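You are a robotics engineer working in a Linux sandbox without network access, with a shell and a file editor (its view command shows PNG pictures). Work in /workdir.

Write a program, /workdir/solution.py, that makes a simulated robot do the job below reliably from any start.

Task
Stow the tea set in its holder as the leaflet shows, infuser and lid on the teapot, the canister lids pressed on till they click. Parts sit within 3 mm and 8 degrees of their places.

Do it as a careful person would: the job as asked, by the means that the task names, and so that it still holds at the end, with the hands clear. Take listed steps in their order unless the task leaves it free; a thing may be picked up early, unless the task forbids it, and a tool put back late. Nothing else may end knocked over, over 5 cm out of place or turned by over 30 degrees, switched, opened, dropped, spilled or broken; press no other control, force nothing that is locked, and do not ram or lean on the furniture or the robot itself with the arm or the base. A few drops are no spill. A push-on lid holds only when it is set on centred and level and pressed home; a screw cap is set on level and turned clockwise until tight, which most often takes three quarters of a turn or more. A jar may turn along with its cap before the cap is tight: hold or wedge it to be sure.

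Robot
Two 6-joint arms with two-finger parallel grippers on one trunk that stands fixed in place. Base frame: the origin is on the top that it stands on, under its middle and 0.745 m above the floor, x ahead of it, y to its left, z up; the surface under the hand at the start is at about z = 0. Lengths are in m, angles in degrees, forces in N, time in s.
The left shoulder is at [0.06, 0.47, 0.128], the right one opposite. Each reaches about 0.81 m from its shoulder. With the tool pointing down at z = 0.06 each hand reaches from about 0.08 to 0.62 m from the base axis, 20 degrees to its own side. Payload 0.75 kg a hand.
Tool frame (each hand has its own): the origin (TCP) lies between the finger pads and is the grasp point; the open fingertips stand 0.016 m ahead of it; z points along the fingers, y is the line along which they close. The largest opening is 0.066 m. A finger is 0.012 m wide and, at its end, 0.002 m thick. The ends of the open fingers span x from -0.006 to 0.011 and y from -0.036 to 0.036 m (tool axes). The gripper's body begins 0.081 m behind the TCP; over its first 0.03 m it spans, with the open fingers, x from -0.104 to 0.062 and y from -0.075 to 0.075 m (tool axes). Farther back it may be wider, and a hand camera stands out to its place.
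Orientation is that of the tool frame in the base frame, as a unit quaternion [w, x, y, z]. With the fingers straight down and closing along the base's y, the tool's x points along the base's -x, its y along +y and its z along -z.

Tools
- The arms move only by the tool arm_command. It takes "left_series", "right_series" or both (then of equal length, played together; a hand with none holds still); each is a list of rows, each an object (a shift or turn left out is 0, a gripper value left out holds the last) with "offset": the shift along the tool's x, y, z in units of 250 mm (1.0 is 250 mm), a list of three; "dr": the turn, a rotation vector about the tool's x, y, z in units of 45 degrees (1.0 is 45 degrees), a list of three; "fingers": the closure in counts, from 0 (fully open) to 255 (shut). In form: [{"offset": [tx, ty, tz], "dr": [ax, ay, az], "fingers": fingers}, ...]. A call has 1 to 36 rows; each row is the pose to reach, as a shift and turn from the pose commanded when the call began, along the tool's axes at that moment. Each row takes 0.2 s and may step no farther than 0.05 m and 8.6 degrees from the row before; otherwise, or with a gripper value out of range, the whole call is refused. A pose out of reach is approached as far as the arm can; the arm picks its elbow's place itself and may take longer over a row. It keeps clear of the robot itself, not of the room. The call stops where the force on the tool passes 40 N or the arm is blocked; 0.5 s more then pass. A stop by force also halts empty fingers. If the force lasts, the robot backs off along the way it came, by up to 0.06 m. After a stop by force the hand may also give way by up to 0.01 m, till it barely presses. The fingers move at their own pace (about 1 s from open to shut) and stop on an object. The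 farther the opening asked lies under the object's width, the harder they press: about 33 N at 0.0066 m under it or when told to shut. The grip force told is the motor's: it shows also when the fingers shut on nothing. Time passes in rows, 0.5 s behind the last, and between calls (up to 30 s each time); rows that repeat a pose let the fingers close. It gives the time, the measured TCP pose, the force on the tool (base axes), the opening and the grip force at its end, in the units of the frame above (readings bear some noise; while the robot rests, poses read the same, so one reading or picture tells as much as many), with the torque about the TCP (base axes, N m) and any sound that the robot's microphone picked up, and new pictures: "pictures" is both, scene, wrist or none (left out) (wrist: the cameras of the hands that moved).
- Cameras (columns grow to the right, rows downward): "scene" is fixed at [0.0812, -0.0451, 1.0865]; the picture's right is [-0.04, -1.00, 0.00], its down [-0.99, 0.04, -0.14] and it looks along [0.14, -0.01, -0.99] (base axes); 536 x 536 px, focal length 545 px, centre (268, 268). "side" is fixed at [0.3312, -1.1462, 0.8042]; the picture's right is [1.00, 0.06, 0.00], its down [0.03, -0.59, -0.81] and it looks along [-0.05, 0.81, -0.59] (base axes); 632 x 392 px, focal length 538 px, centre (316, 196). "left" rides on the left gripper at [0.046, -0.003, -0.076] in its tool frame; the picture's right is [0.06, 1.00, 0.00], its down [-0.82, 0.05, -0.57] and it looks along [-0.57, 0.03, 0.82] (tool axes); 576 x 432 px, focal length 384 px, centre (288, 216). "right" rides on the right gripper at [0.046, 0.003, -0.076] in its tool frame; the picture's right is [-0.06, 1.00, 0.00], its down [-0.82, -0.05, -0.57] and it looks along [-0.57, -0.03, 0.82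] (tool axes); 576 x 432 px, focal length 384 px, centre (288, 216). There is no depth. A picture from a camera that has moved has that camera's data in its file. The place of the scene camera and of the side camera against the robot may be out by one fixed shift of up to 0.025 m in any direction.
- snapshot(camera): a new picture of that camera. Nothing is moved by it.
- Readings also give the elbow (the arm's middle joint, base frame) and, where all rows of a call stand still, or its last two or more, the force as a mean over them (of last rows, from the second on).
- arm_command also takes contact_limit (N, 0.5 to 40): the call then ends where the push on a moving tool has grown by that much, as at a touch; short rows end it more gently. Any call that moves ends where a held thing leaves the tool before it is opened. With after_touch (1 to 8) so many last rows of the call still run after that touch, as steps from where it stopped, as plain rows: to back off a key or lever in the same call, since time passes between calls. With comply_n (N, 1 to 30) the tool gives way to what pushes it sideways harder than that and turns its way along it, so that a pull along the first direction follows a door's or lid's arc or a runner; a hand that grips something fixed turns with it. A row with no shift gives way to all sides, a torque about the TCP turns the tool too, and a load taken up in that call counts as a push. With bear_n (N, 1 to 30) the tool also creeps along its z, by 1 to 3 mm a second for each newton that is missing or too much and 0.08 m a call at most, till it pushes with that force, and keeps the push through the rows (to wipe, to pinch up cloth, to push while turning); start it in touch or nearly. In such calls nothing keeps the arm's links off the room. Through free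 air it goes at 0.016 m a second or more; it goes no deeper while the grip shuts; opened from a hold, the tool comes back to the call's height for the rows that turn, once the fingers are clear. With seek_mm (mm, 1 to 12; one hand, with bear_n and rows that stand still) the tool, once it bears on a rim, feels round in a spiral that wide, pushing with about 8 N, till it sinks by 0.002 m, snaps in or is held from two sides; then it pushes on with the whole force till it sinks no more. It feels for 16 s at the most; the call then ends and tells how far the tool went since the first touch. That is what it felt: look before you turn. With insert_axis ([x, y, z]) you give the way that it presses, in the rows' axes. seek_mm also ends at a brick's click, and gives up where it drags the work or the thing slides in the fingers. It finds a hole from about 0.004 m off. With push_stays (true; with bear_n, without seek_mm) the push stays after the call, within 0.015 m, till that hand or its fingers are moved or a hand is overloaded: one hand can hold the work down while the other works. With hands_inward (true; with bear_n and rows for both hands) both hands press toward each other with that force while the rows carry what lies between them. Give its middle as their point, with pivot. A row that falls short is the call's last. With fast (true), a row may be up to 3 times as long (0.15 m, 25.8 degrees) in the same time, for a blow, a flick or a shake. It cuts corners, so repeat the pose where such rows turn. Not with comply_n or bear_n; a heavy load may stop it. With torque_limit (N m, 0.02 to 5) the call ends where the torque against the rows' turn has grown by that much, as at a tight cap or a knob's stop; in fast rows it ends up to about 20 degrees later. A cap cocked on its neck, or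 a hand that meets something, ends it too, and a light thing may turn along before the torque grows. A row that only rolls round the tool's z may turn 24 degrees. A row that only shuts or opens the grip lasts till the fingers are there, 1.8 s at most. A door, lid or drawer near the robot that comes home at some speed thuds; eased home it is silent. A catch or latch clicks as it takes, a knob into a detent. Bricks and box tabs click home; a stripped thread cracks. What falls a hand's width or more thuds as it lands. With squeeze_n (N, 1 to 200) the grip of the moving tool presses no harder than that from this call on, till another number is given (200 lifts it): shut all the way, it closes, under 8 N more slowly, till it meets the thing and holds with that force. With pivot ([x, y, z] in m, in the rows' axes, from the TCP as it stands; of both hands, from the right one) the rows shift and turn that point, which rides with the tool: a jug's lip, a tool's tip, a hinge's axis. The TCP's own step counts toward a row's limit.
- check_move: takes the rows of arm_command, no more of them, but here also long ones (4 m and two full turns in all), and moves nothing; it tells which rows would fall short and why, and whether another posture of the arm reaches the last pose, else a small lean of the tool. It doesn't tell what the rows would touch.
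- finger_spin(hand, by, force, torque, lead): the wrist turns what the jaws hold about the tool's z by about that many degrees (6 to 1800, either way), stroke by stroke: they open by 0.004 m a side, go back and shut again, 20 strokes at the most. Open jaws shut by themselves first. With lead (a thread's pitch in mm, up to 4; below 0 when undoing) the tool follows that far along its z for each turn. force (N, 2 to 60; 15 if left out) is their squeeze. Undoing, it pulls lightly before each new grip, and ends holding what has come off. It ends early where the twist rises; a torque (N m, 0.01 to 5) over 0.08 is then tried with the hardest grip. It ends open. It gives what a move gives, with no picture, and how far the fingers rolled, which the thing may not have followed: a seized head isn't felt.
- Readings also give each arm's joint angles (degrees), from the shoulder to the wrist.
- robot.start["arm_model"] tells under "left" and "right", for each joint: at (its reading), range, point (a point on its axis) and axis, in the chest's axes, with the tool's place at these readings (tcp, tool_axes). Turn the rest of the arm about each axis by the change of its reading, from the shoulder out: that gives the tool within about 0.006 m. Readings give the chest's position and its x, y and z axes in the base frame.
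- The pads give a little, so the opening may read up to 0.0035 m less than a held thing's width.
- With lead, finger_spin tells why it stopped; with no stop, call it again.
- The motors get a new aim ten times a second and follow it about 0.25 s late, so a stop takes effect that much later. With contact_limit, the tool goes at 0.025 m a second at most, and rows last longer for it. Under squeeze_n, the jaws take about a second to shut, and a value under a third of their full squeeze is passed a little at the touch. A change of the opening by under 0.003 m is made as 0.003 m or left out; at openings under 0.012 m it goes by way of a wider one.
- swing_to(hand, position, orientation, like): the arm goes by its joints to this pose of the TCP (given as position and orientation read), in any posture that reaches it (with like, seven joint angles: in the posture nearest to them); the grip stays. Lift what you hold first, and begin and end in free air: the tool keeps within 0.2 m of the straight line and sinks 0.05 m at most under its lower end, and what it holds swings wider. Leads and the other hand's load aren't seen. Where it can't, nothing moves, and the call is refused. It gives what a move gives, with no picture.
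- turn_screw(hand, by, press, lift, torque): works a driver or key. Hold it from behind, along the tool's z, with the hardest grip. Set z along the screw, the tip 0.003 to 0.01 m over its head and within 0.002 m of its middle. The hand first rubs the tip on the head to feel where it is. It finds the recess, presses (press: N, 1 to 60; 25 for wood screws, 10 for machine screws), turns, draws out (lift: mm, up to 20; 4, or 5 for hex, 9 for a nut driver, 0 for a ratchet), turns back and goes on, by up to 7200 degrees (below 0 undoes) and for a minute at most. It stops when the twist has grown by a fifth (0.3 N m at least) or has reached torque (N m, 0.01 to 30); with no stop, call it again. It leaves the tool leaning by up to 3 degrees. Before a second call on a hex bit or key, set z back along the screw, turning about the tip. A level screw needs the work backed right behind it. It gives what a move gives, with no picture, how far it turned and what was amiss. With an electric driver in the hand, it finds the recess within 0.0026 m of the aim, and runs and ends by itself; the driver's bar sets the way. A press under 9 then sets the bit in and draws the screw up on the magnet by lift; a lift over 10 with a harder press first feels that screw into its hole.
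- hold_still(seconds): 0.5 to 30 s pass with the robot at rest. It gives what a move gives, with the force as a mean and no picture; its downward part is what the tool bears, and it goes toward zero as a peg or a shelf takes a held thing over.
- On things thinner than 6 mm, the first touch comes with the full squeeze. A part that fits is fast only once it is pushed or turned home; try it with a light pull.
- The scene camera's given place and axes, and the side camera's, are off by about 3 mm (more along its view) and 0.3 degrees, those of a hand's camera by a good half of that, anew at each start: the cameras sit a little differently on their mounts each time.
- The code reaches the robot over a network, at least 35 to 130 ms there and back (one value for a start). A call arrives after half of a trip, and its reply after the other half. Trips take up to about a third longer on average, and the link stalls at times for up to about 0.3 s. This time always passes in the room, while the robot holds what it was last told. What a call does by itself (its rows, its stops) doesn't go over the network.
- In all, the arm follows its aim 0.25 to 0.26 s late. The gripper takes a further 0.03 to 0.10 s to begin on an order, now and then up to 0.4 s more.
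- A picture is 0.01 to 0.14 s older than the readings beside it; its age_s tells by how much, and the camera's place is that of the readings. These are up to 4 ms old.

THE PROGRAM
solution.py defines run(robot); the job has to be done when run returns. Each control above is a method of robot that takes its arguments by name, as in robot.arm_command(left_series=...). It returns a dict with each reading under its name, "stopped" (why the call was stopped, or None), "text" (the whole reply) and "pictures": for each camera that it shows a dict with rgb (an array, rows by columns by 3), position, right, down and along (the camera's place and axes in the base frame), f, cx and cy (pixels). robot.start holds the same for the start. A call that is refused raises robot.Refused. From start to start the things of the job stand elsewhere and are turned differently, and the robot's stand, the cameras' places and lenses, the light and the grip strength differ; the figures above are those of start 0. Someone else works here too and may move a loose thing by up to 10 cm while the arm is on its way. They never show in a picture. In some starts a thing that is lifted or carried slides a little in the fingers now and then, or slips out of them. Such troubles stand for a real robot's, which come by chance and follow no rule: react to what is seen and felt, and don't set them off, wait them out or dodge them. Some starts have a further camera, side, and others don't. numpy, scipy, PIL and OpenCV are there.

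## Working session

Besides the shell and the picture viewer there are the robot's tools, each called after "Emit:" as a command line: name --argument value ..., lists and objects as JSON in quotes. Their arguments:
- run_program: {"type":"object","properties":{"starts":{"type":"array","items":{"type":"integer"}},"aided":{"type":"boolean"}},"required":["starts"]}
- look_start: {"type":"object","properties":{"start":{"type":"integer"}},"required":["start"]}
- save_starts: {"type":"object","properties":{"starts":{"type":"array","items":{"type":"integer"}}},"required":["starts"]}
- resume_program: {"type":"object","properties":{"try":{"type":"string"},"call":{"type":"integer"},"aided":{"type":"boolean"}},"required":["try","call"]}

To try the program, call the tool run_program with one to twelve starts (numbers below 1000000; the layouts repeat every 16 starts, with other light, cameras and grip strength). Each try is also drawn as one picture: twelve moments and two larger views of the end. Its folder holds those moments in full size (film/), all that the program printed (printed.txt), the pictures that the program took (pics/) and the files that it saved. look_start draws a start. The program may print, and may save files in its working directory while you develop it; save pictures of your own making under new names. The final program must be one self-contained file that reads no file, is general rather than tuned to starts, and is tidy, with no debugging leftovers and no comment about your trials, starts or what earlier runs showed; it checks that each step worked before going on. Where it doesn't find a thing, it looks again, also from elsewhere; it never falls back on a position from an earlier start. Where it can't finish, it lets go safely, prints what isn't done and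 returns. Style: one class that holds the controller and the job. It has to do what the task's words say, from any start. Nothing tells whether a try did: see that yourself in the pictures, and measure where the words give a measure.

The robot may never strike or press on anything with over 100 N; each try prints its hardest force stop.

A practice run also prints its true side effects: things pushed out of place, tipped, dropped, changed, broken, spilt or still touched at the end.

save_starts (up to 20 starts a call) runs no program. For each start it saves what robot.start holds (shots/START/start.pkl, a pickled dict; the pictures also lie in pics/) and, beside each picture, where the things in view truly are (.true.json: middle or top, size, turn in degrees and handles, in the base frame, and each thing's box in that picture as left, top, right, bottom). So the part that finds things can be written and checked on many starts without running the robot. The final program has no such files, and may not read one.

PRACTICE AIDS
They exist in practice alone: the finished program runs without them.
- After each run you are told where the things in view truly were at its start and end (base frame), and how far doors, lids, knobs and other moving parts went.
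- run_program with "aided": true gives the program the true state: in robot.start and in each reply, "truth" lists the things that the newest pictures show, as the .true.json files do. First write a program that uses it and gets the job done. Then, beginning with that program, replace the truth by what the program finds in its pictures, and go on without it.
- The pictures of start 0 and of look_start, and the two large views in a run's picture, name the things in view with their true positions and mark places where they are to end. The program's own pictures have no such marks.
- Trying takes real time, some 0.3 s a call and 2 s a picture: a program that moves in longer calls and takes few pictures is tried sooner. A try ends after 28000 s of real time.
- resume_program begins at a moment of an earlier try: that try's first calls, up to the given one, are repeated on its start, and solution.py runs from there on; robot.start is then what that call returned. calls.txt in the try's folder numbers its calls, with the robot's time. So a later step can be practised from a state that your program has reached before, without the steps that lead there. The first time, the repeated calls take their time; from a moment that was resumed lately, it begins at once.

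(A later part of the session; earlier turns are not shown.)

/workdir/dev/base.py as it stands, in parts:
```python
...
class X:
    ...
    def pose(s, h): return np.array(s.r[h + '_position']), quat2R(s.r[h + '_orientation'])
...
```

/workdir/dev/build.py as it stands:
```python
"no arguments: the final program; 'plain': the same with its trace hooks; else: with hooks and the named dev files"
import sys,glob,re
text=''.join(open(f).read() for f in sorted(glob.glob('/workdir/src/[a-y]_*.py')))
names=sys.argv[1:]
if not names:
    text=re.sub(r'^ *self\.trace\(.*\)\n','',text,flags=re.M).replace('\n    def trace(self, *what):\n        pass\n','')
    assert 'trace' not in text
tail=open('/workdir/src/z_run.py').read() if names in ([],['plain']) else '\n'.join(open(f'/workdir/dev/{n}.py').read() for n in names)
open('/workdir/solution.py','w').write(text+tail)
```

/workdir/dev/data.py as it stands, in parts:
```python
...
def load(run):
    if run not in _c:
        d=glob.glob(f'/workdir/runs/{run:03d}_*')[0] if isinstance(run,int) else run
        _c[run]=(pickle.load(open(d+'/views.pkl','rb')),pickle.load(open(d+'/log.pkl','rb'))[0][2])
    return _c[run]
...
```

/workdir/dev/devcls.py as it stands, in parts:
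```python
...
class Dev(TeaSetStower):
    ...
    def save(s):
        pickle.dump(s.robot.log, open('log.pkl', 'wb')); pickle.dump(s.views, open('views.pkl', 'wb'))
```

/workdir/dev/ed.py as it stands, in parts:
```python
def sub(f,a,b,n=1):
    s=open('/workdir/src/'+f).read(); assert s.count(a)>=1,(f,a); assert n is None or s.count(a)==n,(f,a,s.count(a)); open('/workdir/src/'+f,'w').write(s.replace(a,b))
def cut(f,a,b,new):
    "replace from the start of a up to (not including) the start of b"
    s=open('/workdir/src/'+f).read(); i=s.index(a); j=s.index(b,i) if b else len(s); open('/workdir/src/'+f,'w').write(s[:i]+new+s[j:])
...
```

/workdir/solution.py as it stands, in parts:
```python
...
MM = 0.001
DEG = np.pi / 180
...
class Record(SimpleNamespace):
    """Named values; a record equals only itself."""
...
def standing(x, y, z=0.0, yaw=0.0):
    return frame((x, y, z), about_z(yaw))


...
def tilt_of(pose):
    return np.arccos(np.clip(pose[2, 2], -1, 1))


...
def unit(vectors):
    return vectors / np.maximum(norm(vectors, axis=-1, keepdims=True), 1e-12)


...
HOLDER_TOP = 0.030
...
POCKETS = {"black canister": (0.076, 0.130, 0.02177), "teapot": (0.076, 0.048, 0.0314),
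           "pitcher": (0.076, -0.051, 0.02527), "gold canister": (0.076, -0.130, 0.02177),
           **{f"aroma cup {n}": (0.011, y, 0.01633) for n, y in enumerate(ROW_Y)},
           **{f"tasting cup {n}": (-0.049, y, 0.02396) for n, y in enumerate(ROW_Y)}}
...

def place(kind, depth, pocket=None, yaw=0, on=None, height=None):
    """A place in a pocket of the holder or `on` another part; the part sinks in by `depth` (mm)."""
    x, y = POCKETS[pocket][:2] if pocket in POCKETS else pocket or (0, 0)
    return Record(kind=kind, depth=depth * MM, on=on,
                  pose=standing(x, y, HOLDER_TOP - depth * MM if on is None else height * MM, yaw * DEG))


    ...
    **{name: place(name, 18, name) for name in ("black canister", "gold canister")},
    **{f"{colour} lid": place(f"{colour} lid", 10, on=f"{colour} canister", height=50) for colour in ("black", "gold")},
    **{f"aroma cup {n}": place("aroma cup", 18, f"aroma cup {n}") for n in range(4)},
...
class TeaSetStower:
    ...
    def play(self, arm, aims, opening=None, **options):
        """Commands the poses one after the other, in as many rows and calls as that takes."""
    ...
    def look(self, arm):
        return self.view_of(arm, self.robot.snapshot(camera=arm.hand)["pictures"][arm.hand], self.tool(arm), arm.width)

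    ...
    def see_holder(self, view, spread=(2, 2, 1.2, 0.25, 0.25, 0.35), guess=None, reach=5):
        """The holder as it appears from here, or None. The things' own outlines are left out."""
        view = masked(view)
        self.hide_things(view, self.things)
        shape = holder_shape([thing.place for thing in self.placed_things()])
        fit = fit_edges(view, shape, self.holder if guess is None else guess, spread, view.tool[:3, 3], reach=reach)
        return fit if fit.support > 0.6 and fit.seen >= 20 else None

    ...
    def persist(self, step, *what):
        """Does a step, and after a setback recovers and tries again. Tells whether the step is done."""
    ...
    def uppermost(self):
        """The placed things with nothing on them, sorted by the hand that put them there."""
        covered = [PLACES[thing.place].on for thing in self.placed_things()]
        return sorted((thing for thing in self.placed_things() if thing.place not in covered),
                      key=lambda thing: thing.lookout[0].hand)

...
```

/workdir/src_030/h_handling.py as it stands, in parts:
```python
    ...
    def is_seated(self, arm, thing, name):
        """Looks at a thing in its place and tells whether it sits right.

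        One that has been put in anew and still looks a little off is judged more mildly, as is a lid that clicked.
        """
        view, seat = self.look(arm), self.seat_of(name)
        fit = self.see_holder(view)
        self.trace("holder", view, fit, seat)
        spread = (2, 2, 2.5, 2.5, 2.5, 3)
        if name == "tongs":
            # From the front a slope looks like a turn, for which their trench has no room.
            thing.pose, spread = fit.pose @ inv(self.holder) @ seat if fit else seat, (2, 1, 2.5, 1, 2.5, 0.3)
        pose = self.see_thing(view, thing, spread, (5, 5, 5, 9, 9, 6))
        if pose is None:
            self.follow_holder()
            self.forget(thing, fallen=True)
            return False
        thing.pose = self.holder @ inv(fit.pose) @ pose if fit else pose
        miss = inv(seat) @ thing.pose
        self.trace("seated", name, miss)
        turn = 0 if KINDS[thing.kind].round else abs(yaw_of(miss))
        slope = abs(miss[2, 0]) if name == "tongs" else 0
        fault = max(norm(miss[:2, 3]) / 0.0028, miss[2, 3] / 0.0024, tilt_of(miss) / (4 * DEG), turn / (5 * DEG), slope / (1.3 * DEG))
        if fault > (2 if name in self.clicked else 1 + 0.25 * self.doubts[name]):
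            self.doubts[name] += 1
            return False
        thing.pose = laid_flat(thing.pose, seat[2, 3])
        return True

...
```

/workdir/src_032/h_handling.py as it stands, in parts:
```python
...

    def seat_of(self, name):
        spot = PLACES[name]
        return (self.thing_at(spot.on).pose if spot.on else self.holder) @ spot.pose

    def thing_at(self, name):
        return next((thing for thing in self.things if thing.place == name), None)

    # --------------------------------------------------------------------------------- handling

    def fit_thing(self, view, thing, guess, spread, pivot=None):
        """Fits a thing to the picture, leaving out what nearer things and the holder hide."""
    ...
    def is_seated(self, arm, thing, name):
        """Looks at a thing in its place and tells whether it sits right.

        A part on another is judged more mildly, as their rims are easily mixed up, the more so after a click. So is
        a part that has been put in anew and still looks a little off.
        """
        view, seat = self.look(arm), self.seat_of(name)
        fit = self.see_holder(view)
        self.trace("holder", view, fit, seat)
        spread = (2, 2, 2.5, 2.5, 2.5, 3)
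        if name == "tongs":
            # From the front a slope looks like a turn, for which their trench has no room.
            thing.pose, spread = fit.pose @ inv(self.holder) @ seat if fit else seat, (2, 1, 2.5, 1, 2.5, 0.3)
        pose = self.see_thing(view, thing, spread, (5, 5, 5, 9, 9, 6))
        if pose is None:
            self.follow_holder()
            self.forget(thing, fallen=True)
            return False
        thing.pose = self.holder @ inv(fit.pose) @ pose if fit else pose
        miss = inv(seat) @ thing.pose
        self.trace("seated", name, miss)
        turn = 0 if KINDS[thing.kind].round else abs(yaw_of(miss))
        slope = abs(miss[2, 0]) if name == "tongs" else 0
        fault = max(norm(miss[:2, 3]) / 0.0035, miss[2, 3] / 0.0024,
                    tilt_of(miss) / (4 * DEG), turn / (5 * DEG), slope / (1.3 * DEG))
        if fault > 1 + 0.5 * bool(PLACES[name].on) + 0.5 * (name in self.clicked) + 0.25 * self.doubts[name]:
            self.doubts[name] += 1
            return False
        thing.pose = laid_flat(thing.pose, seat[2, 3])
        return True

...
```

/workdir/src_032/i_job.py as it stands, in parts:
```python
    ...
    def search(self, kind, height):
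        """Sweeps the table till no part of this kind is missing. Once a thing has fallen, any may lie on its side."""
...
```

View /workdir/v/a.png

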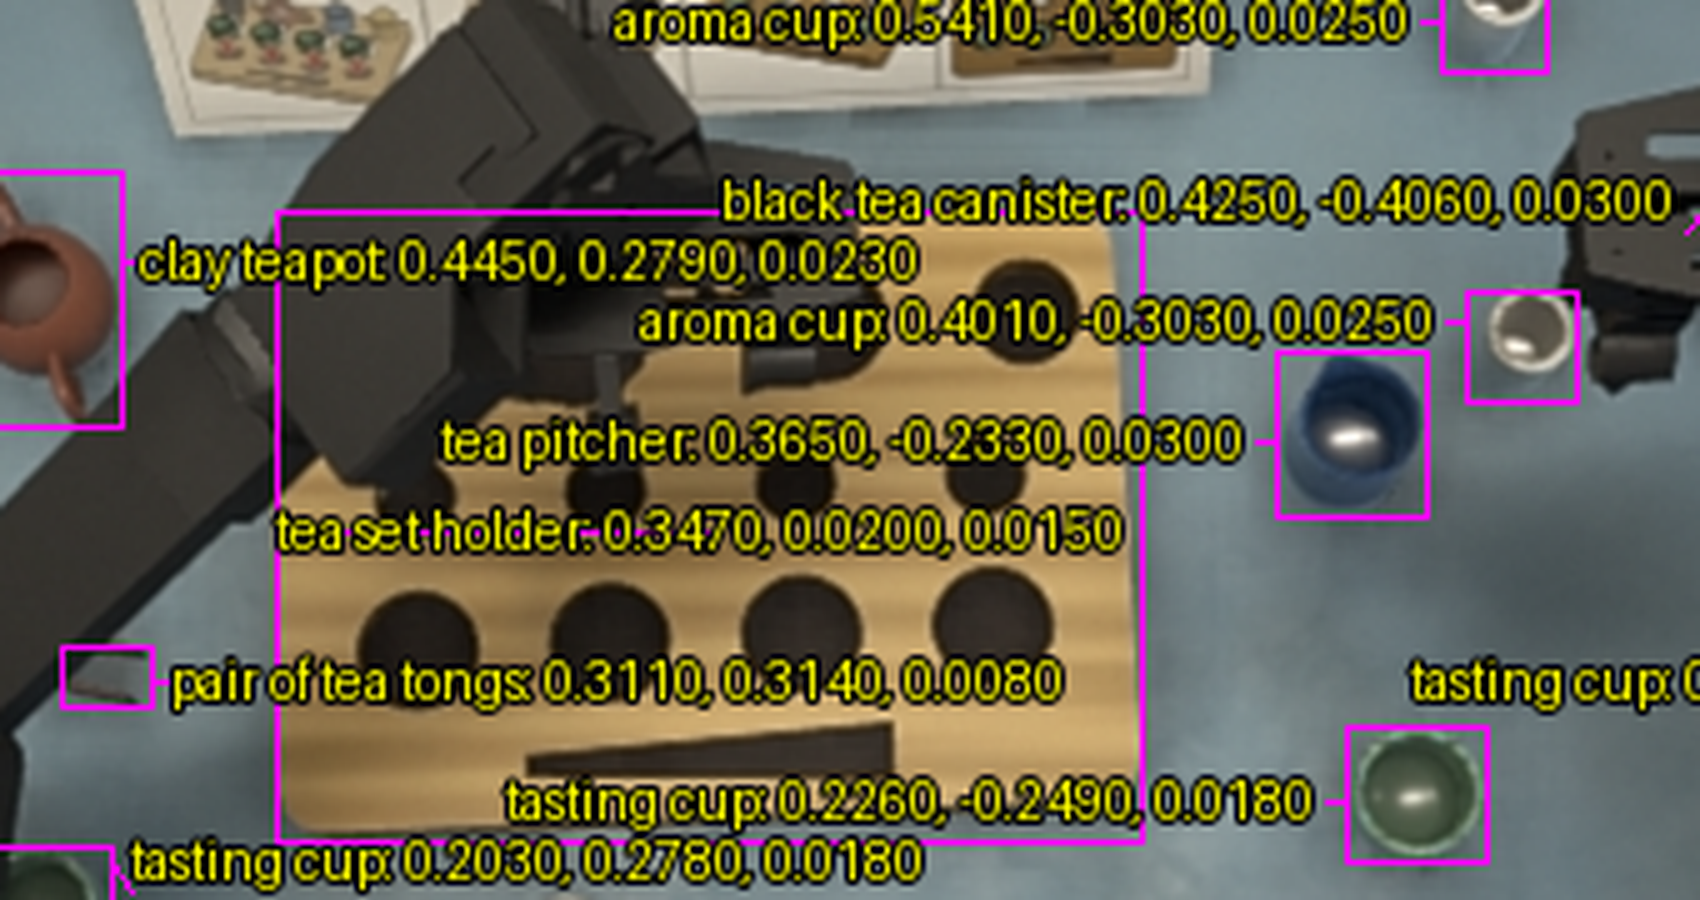

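View /workdir/v/b.png

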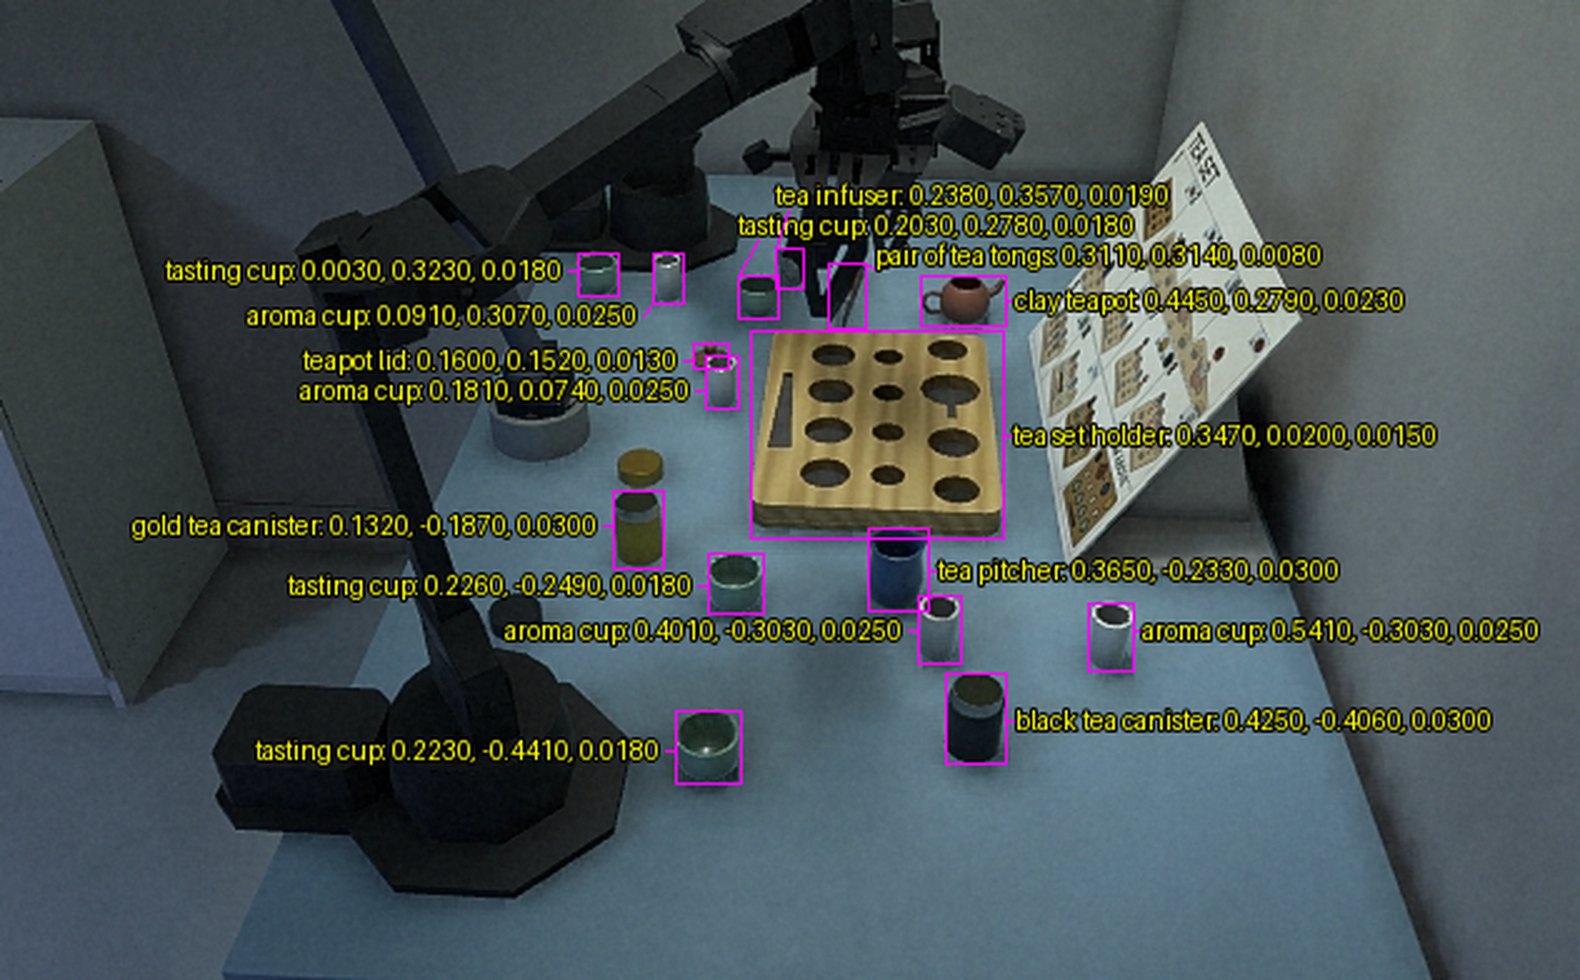

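```bash
cd /workdir; cat > dev/stack.py <<'E'
"true end offsets of the teapot stack in the holder's axes, from aided runs, beside what the program saw"
import sys,glob,pickle,re,numpy as np
np.set_printoptions(linewidth=200,suppress=True,precision=1,sign=' ')
ROW=(111,37,-37,-111); cups=np.array([(x,y) for x in (-49,11) for y in ROW]+[(76,130),(76,-130)],float); A=[]
for pat in sys.argv[1:]:
  for d in sorted(glob.glob(f'/workdir/runs/{pat}*')):
    try: log=pickle.load(open(d+'/log.pkl','rb'))
    except: continue
    V=pickle.load(open(d+'/views.pkl','rb')); last={}; 
    for n in sorted(V):
        for t in V[n]['truth'] or []: last[t['name']]=t
    try: h=last['tea set holder']; P=np.array([last[k]['centre'] for k in ('clay teapot','tea infuser','teapot lid')])*1e3
    except KeyError: continue
    if abs(P[1,2]-48)>1: continue
    a=V[max(V)]['holder']; a=np.arctan2(a[1,0],a[0,0]); 
    Q=(P[:,:2]-np.array(h['centre'][:2])*1e3)@np.array([[np.cos(a),-np.sin(a)],[np.sin(a),np.cos(a)]])-[(76,45.6),(76,48),(76,48)]
    if abs(P[2,2]-73)>1: Q[2]=np.nan
    txt=open(d+'/dbg.txt').read(); L=txt.split('\n'); seen=[]
    for k in ('teapot','infuser','teapot lid'):
        i=[j for j,l in enumerate(L) if f'SEATED {k} [' in l]
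        if not i: seen.append(''); continue
        low=[l for l in L[:i[0]] if 'lowered to' in l][-3:]; f=lambda l,n: np.array(re.search(r'\[([^\]]*)\]',l)[1].split(),float)[:n]
        seen.append('%s %s>%s'%(f(L[i[0]],2),f(low[1],2),f(low[2],2)))
    A.append(np.r_[Q.ravel(),(Q[1]-Q[0]),(Q[2]-Q[1])]); print(d[-11:],Q[0],Q[1],Q[2],'|',' | '.join(seen))
A=np.array(A); print('mean',np.nanmean(A,0)); print('std ',np.nanstd(A,0)); r=np.hypot(A[:,0::2],A[:,1::2]); print('radius median',np.nanmedian(r,0),'max',np.nanmax(r,0),len(A))
E
python dev/stack.py 021 022 028 030 031
```

```text
Traceback (most recent call last):
  File "/workdir/dev/stack.py", line 23, in <module>
    seen.append('%s %s>%s'%(f(L[i[0]],2),f(low[1],2),f(low[2],2)))
                                                       ~~~^^^
IndexError: list index out of range
```

```bash
cd /workdir; sed -i 's/f(low\[1\],2),f(low\[2\],2)/f(low[-2],2),f(low[-1],2)/' dev/stack.py; python dev/stack.py 021 022 028 030 031
```

```text
021_start10 [-0.1 -0.4] [-0.1 -0.8] [ 0.9 -0.8] | [-0.9 -0.4] [ 0.2  0.1]>[-0.  -0.1] | [ 0.9  0.2] [ 1.  -0.1]>[ 0.6 -0.4] | [ 0.7 -0. ] [-3.1 -0. ]>[ 0.9 -0.1]
021_start11 [ 0.5 -1.7] [ 1.4 -0.1] [ 1.4 -0.1] | [ 0.4  0.8] [ 1.2 -0.3]>[ 1.5  0.1] | [-0.1  0.3] [-0.3  0.4]>[ 0.1  0.3] | [ 1.1 -0.2] [-0.  -0.3]>[ 0.8 -0.3]
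021_start12 [ 1.1 -0.4] [ 1.2 -0.8] [ 1.2  0.2] | [-0.8  0.5] [ 0.2  0.4]>[ 0.1  0.4] | [ 0.8 -0.6] [ 0.1 -0.7]>[ 0.6 -1. ] | [ 0.7  0.2] [ 0.3  0.1]>[ 1.3  0.3]
021_start14 [ 0.6 -0.3] [ 0.2 -0.7] [ 0.1  0.2] | [-0.3  0.5] [ 0.6  0.3]>[ 0.6  0.3] | [ 0.7  0.5] [-0.6 -0.1]>[ 0.7 -0.2] | [ 0.   0.4] [-0.8  0.4]>[-0.4  0.3]
/021_start6 [ 0.6 -1. ] [ 0.3 -0.4] [ 1.3 -0.3] | [-0.4  0. ] [ 0.2  0.2]>[-0.4  0.3] | [ 0.8  0.2] [-0.2 -0.6]>[ 0.5 -0.6] | [ 0.1  0.7] [-1.8  0.5]>[-0.1  0.7]
/021_start7 [ 0.3 -0.8] [ 0.4 -2.2] [ 1.4 -2.2] | [ 1.2 -0.8] [ 0.4 -0.4]>[ 0.3 -0.2] | [ 0.1  0.9] [-0.2  0.1]>[ 0.6  0.2] | [ 1.1  1.3] [-1.4  0.3]>[ 1.6 -0.4]
/021_start8 [ 0.  -0.9] [ 1.1 -0.3] [ 0.1 -0.3] | [ 0.3 -0.3] [-0.5 -0.6]>[ 0.2 -0.2] | [-0.7  1.5] [-2.4  1. ]>[ 0.1  1.1] | [ 1.8 -0.4] [ 0.2 -0.4]>[ 2.3 -1. ]
/021_start9 [ 1.7 -1. ] [-0.1 -0.3] [ 0.8 -1.3] | [-1.2  0.9] [-0.2  0.4]>[-0.2  1.1] | [ 1.   0.3] [-1.2 -0.4]>[ 0.5 -0.6] | [-0.2 -1.2] [-1.1 -0.3]>[ 0.7 -0.9]
022_start15 [ 1.3 -0.4] [ 2.2  0.3] [ 2.2  1.3] | [-0.4  0.2] [ 0.3  0.6]>[ 0.3  0.9] | [ 0.   1.1] [ 0.9  0.7]>[ 0.8  0.5] | [ 1.1  0.8] [-0.2  0.3]>[ 1.1  1. ]
022_start16 [ 1.9 -1.4] [ 1.9 -1.8] [ 1.9 -0.8] | [-0.2  1.3] [ 1.1  1. ]>[ 1.2  0.9] | [ 2.1  0.1] [ 2.2 -0.8]>[ 1.6 -1. ] | [ 0.3  0.2] [ 0.1  0.1]>[ 0.   0.4]
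022_start17 [-0.6 -0.9] [ 0.3 -1.2] [ 1.3 -1.1] | [ 0.6 -1.1] [ 0.2 -1.6]>[-0.1 -1.4] | [ 1.6  0.9] [ 1.7  0.1]>[ 1.1 -0.8] | [ 1.5 -0.5] [ 0.9  1. ]>[ 0.8  1. ]
022_start18 [ 1.5 -2.4] [ 2.5 -1.8] [ 3.5 -1.8] | [ 0.7  0.9] [-0.5 -0.2]>[ 1.4  0.1] | [ 1.1  1.8] [ 1.1  0.8]>[ 2.   1.1] | [-1.   0.6] [-0.4  0.8]>[ 1.2  0.7]
022_start19 [ 0.2 -1.8] [ 1.4 -1.3] [ 2.4 -1.3] | [ 0.7  0.8] [-0.7  0.2]>[ 1.5 -0.2] | [ 1.   1.6] [ 0.8  1.2]>[ 1.7  0.6] | [ 0.8  0.3] [ 1.1  0.5]>[ 0.3  0.8]
022_start26 [-1.1  0.6] [-1.1  2.2] [-0.1  1.2] | [-1.8 -0.6] [-2.1  0.3]>[-0.9  0.2] | [ 0.7 -0.1] [-1.3 -0.2]>[ 0.3 -0.5] | [ 0.7  0.8] [-1.7  0.9]>[ 1.   1.5]
022_start27 [-0.4 -0.8] [-0.5  0.8] [-0.5  0.8] | [-0.6 -0.1] [ 0.1 -0.6]>[-0.3 -0.6] | [-0.2  0. ] [ 1.9  0.2]>[ 0.1  0.2] | [ 0.4 -0.7] [-1.4 -0.3]>[-0.  -0.3]
022_start28 [-1.  -1.2] [-0.9 -0.6] [-1.9 -0.6] | [-0.4 -0.6] [ 0.8 -0.2]>[-0.1 -0.4] | [ 0.5 -0.5] [ 0.1  0.2]>[-0.1 -0.3] | [ 0.4 -0.5] [-0.2 -0.2]>[ 1.4 -0.9]
028_start32 [ 0.9 -0.3] [-0.2  0.3] [-0.2 -0.7] | [-0.1  0.3] [-1.5  0.3]>[ 0.7  0.3] | [ 0.5 -0.5] [ 1.6  0.3]>[ 1.5  0.2] | [ 0.9 -0.6] [ 0.6  0.4]>[ 1.7  0.4]
028_start33 [-0.4 -1.1] [ 0.4 -0.5] [ 0.4 -0.5] | [-0.4 -1.3] [-0.3 -1.5]>[-0.5 -1.5] | [ 1.2  2. ] [ 2.1  1.2]>[ 2.3  0.4] | [-0.3 -0.1] [ 0.3 -0.4]>[ 0.3 -0.4]
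028_start34 [ 1.5 -0.4] [ 2.5  0.2] [ 2.5  0.2] | [-1.2  1.6] [ 1.   0.6]>[ 1.   0.3] | [ 0.3  1.4] [-0.5  1. ]>[ 0.6  0.9] | [-0.5  0.9] [-0.2  0.1]>[ 1.3 -0.2]
028_start35 [ 1.7 -0.4] [ 3.   1.1] [ 3.   1.1] | [-1.5  1.2] [-0.6 -0.3]>[-0.1  1.4] | [-0.7  0.3] [ 0.7  0.5]>[-0.2  0.5] | [ 0.5 -0.5] [ 1.2 -0.2]>[ 1.7  0.4]
028_start36 [ 1.2 -1.9] [ 0.2 -2.3] [ 1.2 -3.3] | [ 1.1  0.8] [-0.7 -0.2]>[ 2.  -0.3] | [ 1.  -0.2] [ 0.1 -1.1]>[ 0.1 -1.1] | [ 0.8 -0.8] [ 0.7 -0.4]>[ 0.6 -0.3]
028_start37 [ 0.4 -0.6] [-0.6  1. ] [ 1.4  1. ] | [ 0.3  0.2] [ 0.8 -0.4]>[ 0.8 -0.3] | [ 1.   0.7] [-0.7 -0.2]>[ 1.3  0.3] | [ 1.2  0.4] [ 0.3  1. ]>[ 0.1  1.1]
028_start38 [-0.4 -1.9] [-0.6 -2.3] [-0.5 -3.3] | [ 0.7 -0.7] [ 0.4 -1.1]>[ 0.3 -1.4] | [ 2.2 -0.7] [ 1.  -1.1]>[ 0.7 -2.1] | [ 0.3  0.3] [-0.  -0.6]>[ 1.5 -0.1]
028_start39 [ 0.1 -0.4] [ 0.2 -0.8] [ 0.2  0.2] | [ 0.  -0.2] [-1.3  0.8]>[-0.1  0.6] | [ 1.3  0.5] [-1.3 -0.6]>[ 1.  -0.9] | [ 1.2  0.3] [-0.1  1.3]>[ 0.5  1. ]
030_start40 [-0.2 -0.5] [ 0.9 -0.9] [-0.1  0.1] | [-0.3  0.3] [ 0.2  0.2]>[ 0.   0.1] | [ 0.8  0.5] [-0.9  0.3]>[ 0.1 -0.3] | [-0.1  0.1] [ 0.3 -0.2]>[ 0.9  0.1]
030_start42 [ 0.1 -1.7] [ 1.1 -0.1] [ 1.1 -0.1] | [ 0.1  0. ] [-0.2  0.8]>[ 0.9 -0. ] | [-0.1  0.8] [ 1.1  0.2]>[ 0.6  0.7] | [ 0.1  0.3] [ 0.6  0.4]>[ 0.9  0.5]
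030_start43 [ 1.6 -1.8] [ 1.5  0.8] [ 1.5  0.8] | [ 0.2  0.9] [ 1.  -0.1]>[ 1.1 -0.1] | [-0.  -0.2] [ 0.9  0.3]>[-0.  -0.1] | [ 0.1  0.3] [ 0.9 -0.3]>[ 1.1 -0.2]
030_start44 [ 1.1 -1.6] [ 0.2 -0.9] [ 0.2 -0.9] | [-0.5  0.4] [-0.4  0.3]>[-0.1  0.3] | [ 0.9  0.4] [ 0.  -0.6]>[ 0.4 -0.4] | [ 0.4 -0.9] [-0.8 -0.2]>[ 0.3 -0.4]
030_start45 [-0.2 -1.6] [ 0.7 -1.9] [ 1.7 -1.8] | [-0.5 -0.3] [-1.6  0.4]>[-0.6  0.2] | [ 1.4  0.9] [-0.   0.1]>[ 1.3 -0.2] | [ 1.7 -0.8] [ 0.4  0.6]>[ 1.3  0.6]
030_start46 [-0.2 -1.5] [ 0.3 -0.8] [ 0.3 -0.8] | [ 1.1  0.1] [ 0.1 -1. ]>[ 1.1 -0.9] | [-0.5  0.7] [-0.8  1.1]>[ 0.3  1.1] | [ 0.   0.1] [-0.2  0.2]>[ 0.8  0.3]
030_start47 [ 0.3  0.5] [-1.7  1.1] [-0.7  1.1] | [-1.1 -0.3] [-0.3  0.4]>[-0.3  0.5] | [-0.6 -0.8] [-1.4  0.3]>[-0.9  0.1] | [-0.2 -0.3] [-0.1  0.5]>[ 0.6  0.8]
030_start53 [-0.5  0.3] [-1.6 -0.1] [-2.6  0.9] | [-0.6 -0.5] [-0.1  1.1]>[ 0.3  0.8] | [ 0.6 -1. ] [ 0.6 -0.7]>[ 0.1 -0.7] | [ 0.5  0.5] [ 0.9  0.9]>[ 1.3  0.5]
031_start33 [ 0.6 -1.1] [ 0.5 -2.5] [ nan  nan] | [ 0.6 -0.1] [ 1.4 -1.7]>[ 1.  -1.4] | [ 1.7 -0.4] [-0.4 -0.6]>[ 0.5 -1.8] | 
031_start38 [ 1.4  0.3] [ 0.9  1.9] [ nan  nan] | [-1.   0.9] [-0.3  0.9]>[ 0.6  0.9] | [-1.   0.2] [-0.9  0.7]>[ 0.2  0.9] | 
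031_start44 [ 1.  -0.3] [ 2.1  1.3] [ nan  nan] | [-1.3  0.8] [ 0.   1.2]>[ 0.2  1.1] | [ 0.3  1.2] [ 0.1  0.3]>[ 0.9  0.6] | 
mean [ 0.5 -0.9  0.6 -0.4  0.8 -0.4  0.1  0.5  0.3  0.1]
std  [ 0.8  0.7  1.1  1.2  1.3  1.2  0.9  0.9  0.7  0.6]
radius median [ 1.2  1.4  1.5  1.2  1. ] max [ 2.8  3.2  3.9  2.6  2. ] 35
```

```bash
cd /workdir/dev; python - <<'E'
from ed import *
cut(K,'def place(kind, depth',None,'''def place(kind, depth, pocket, yaw=0, on=None, height=0, play=0):
    """A place in the holder's axes; the part sinks in by `depth` (mm).

    Where it goes `on` another part, it stands so high above the pocket's floor and has so much play.
    """
    x, y = POCKETS[pocket][:2] if pocket in POCKETS else pocket
    level = HOLDER_TOP + MM * (height - 18 if on else -depth)
    return Record(kind=kind, depth=depth * MM, on=on, play=play * MM, pose=standing(x, y, level, yaw * DEG))


# In the leaflet's order.
PLACES = {
    "teapot": place("teapot", 18, "teapot", yaw=-90),
    "infuser": place("infuser", 28, "teapot", on="teapot", height=17, play=1.3),
    "teapot lid": place("teapot lid", 7, "teapot", on="infuser", height=48, play=0.7),
    "pitcher": place("pitcher", 18, "pitcher", yaw=-90),
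    **{name: place(name, 18, name) for name in ("black canister", "gold canister")},
    **{f"{colour} lid": place(f"{colour} lid", 10, f"{colour} canister", on=f"{colour} canister", height=50)
       for colour in ("black", "gold")},
    **{f"aroma cup {n}": place("aroma cup", 18, f"aroma cup {n}") for n in range(4)},
    **{f"tasting cup {n}": place("tasting cup", 14, f"tasting cup {n}") for n in range(4)},
    "tongs": place("tongs", 6, (-0.096, 0), yaw=-90),
}
''')
sub(K,'''    Where it goes `on` another part, it stands so high above the pocket's floor and has so much play.
    """
    x, y = POCKETS[pocket][:2] if pocket in POCKETS else pocket
    level = HOLDER_TOP + MM * (height - 18 if on else -depth)
''','''    Where it goes `on` another part, it stands so high above the holder's top and has so much play.
    """
    x, y = POCKETS[pocket][:2] if pocket in POCKETS else pocket
    level = HOLDER_TOP + MM * (height if on else -depth)
''')
sub(K,'height=17, play','height=-1, play'); sub(K,'height=48, play','height=30, play'); sub(K,'canister", height=50)','canister", height=32)')
cut(H,'    def seat_of(self, name):','    def thing_at','''    def seat_of(self, name):
        """Where a part is to go. One that goes on another follows that off its place only as far as it must."""
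        spot = PLACES[name]
        seat = self.holder @ spot.pose
        if spot.on:
            shift = (self.thing_at(spot.on).pose - seat)[:2, 3]
            seat[:2, 3] += unit(shift) * max(norm(shift) - spot.play, 0)
        return seat

''')
cut(H,'        A part on another is judged more mildly','        fit = self.see_holder(view)','''        One that has been put in anew and still looks a little off is judged more mildly, as is a lid that clicked.
        """
        view, seat = self.look(arm), self.holder @ PLACES[name].pose
''')
cut(H,'        fault = max(norm(miss[:2, 3])','            self.doubts[name] += 1','''        # A pocket leaves a part little play. In a stack the play adds up, and a rim beneath can look like its own.
        aside, high = (0.0024, 0.0036) if PLACES[name].on else (0.0035, 0.0024)
        fault = max(norm(miss[:2, 3]) / aside, miss[2, 3] / high,
                    tilt_of(miss) / (4 * DEG), turn / (5 * DEG), slope / (1.3 * DEG))
        if fault > 1 + 0.6 * (name in self.clicked) + 0.25 * self.doubts[name]:
''')
E
cd ..; python dev/build.py plain; python - <<'E'
from solution import *
for n,p in PLACES.items(): print(n,(p.pose[:3,3]*1e3).round(1),p.depth,p.on,p.play)
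E
sed -n '/def is_seated/,/return True/p' src/h_handling.py
cat > dev/x_stack.py <<'E'

def run(robot):
    s = Dev(robot)
    try:
        s.persist(s.get_bearings); s.persist(s.find_wall); s.persist(s.survey)
        for name in ('teapot', 'infuser', 'teapot lid'): say('RESULT', s.persist(s.stow, name))
        for t in s.uppermost(): s.persist(s.review, t)
        s.persist(s.withdraw)
    except Exception: say(traceback.format_exc()); print(traceback.format_exc())
    finally: s.save()
E
python dev/build.py devcls x_stack
```

```text
teapot [76. 48. 12.] 0.018000000000000002 None 0.0
infuser [76. 48. 29.] 0.028 teapot 0.0013000000000000002
teapot lid [76. 48. 60.] 0.007 infuser 0.0007
pitcher [ 76. -51.  12.] 0.018000000000000002 None 0.0
black canister [ 76. 130.  12.] 0.018000000000000002 None 0.0
gold canister [  76. -130.   12.] 0.018000000000000002 None 0.0
black lid [ 76. 130.  62.] 0.01 black canister 0.0
gold lid [  76. -130.   62.] 0.01 gold canister 0.0
aroma cup 0 [ 11. 111.  12.] 0.018000000000000002 None 0.0
aroma cup 1 [11. 37. 12.] 0.018000000000000002 None 0.0
aroma cup 2 [ 11. -37.  12.] 0.018000000000000002 None 0.0
aroma cup 3 [  11. -111.   12.] 0.018000000000000002 None 0.0
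tasting cup 0 [-49. 111.  16.] 0.014 None 0.0
tasting cup 1 [-49.  37.  16.] 0.014 None 0.0
tasting cup 2 [-49. -37.  16.] 0.014 None 0.0
tasting cup 3 [ -49. -111.   16.] 0.014 None 0.0
tongs [-96.   0.  24.] 0.006 None 0.0
    def is_seated(self, arm, thing, name):
        """Looks at a thing in its place and tells whether it sits right.

        One that has been put in anew and still looks a little off is judged more mildly, as is a lid that clicked.
        """
        view, seat = self.look(arm), self.holder @ PLACES[name].pose
        fit = self.see_holder(view)
        self.trace("holder", view, fit, seat)
        spread = (2, 2, 2.5, 2.5, 2.5, 3)
        if name == "tongs":
            # From the front a slope looks like a turn, for which their trench has no room.
            thing.pose, spread = fit.pose @ inv(self.holder) @ seat if fit else seat, (2, 1, 2.5, 1, 2.5, 0.3)
        pose = self.see_thing(view, thing, spread, (5, 5, 5, 9, 9, 6))
        if pose is None:
            self.follow_holder()
            self.forget(thing, fallen=True)
            return False
        thing.pose = self.holder @ inv(fit.pose) @ pose if fit else pose
        miss = inv(seat) @ thing.pose
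        self.trace("seated", name, miss)
        turn = 0 if KINDS[thing.kind].round else abs(yaw_of(miss))
        slope = abs(miss[2, 0]) if name == "tongs" else 0
        # A pocket leaves a part little play. In a stack the play adds up, and a rim beneath can look like its own.
        aside, high = (0.0024, 0.0036) if PLACES[name].on else (0.0035, 0.0024)
        fault = max(norm(miss[:2, 3]) / aside, miss[2, 3] / high,
                    tilt_of(miss) / (4 * DEG), turn / (5 * DEG), slope / (1.3 * DEG))
        if fault > 1 + 0.6 * (name in self.clicked) + 0.25 * self.doubts[name]:
            self.doubts[name] += 1
            return False
        thing.pose = laid_flat(thing.pose, seat[2, 3])
        return True
```

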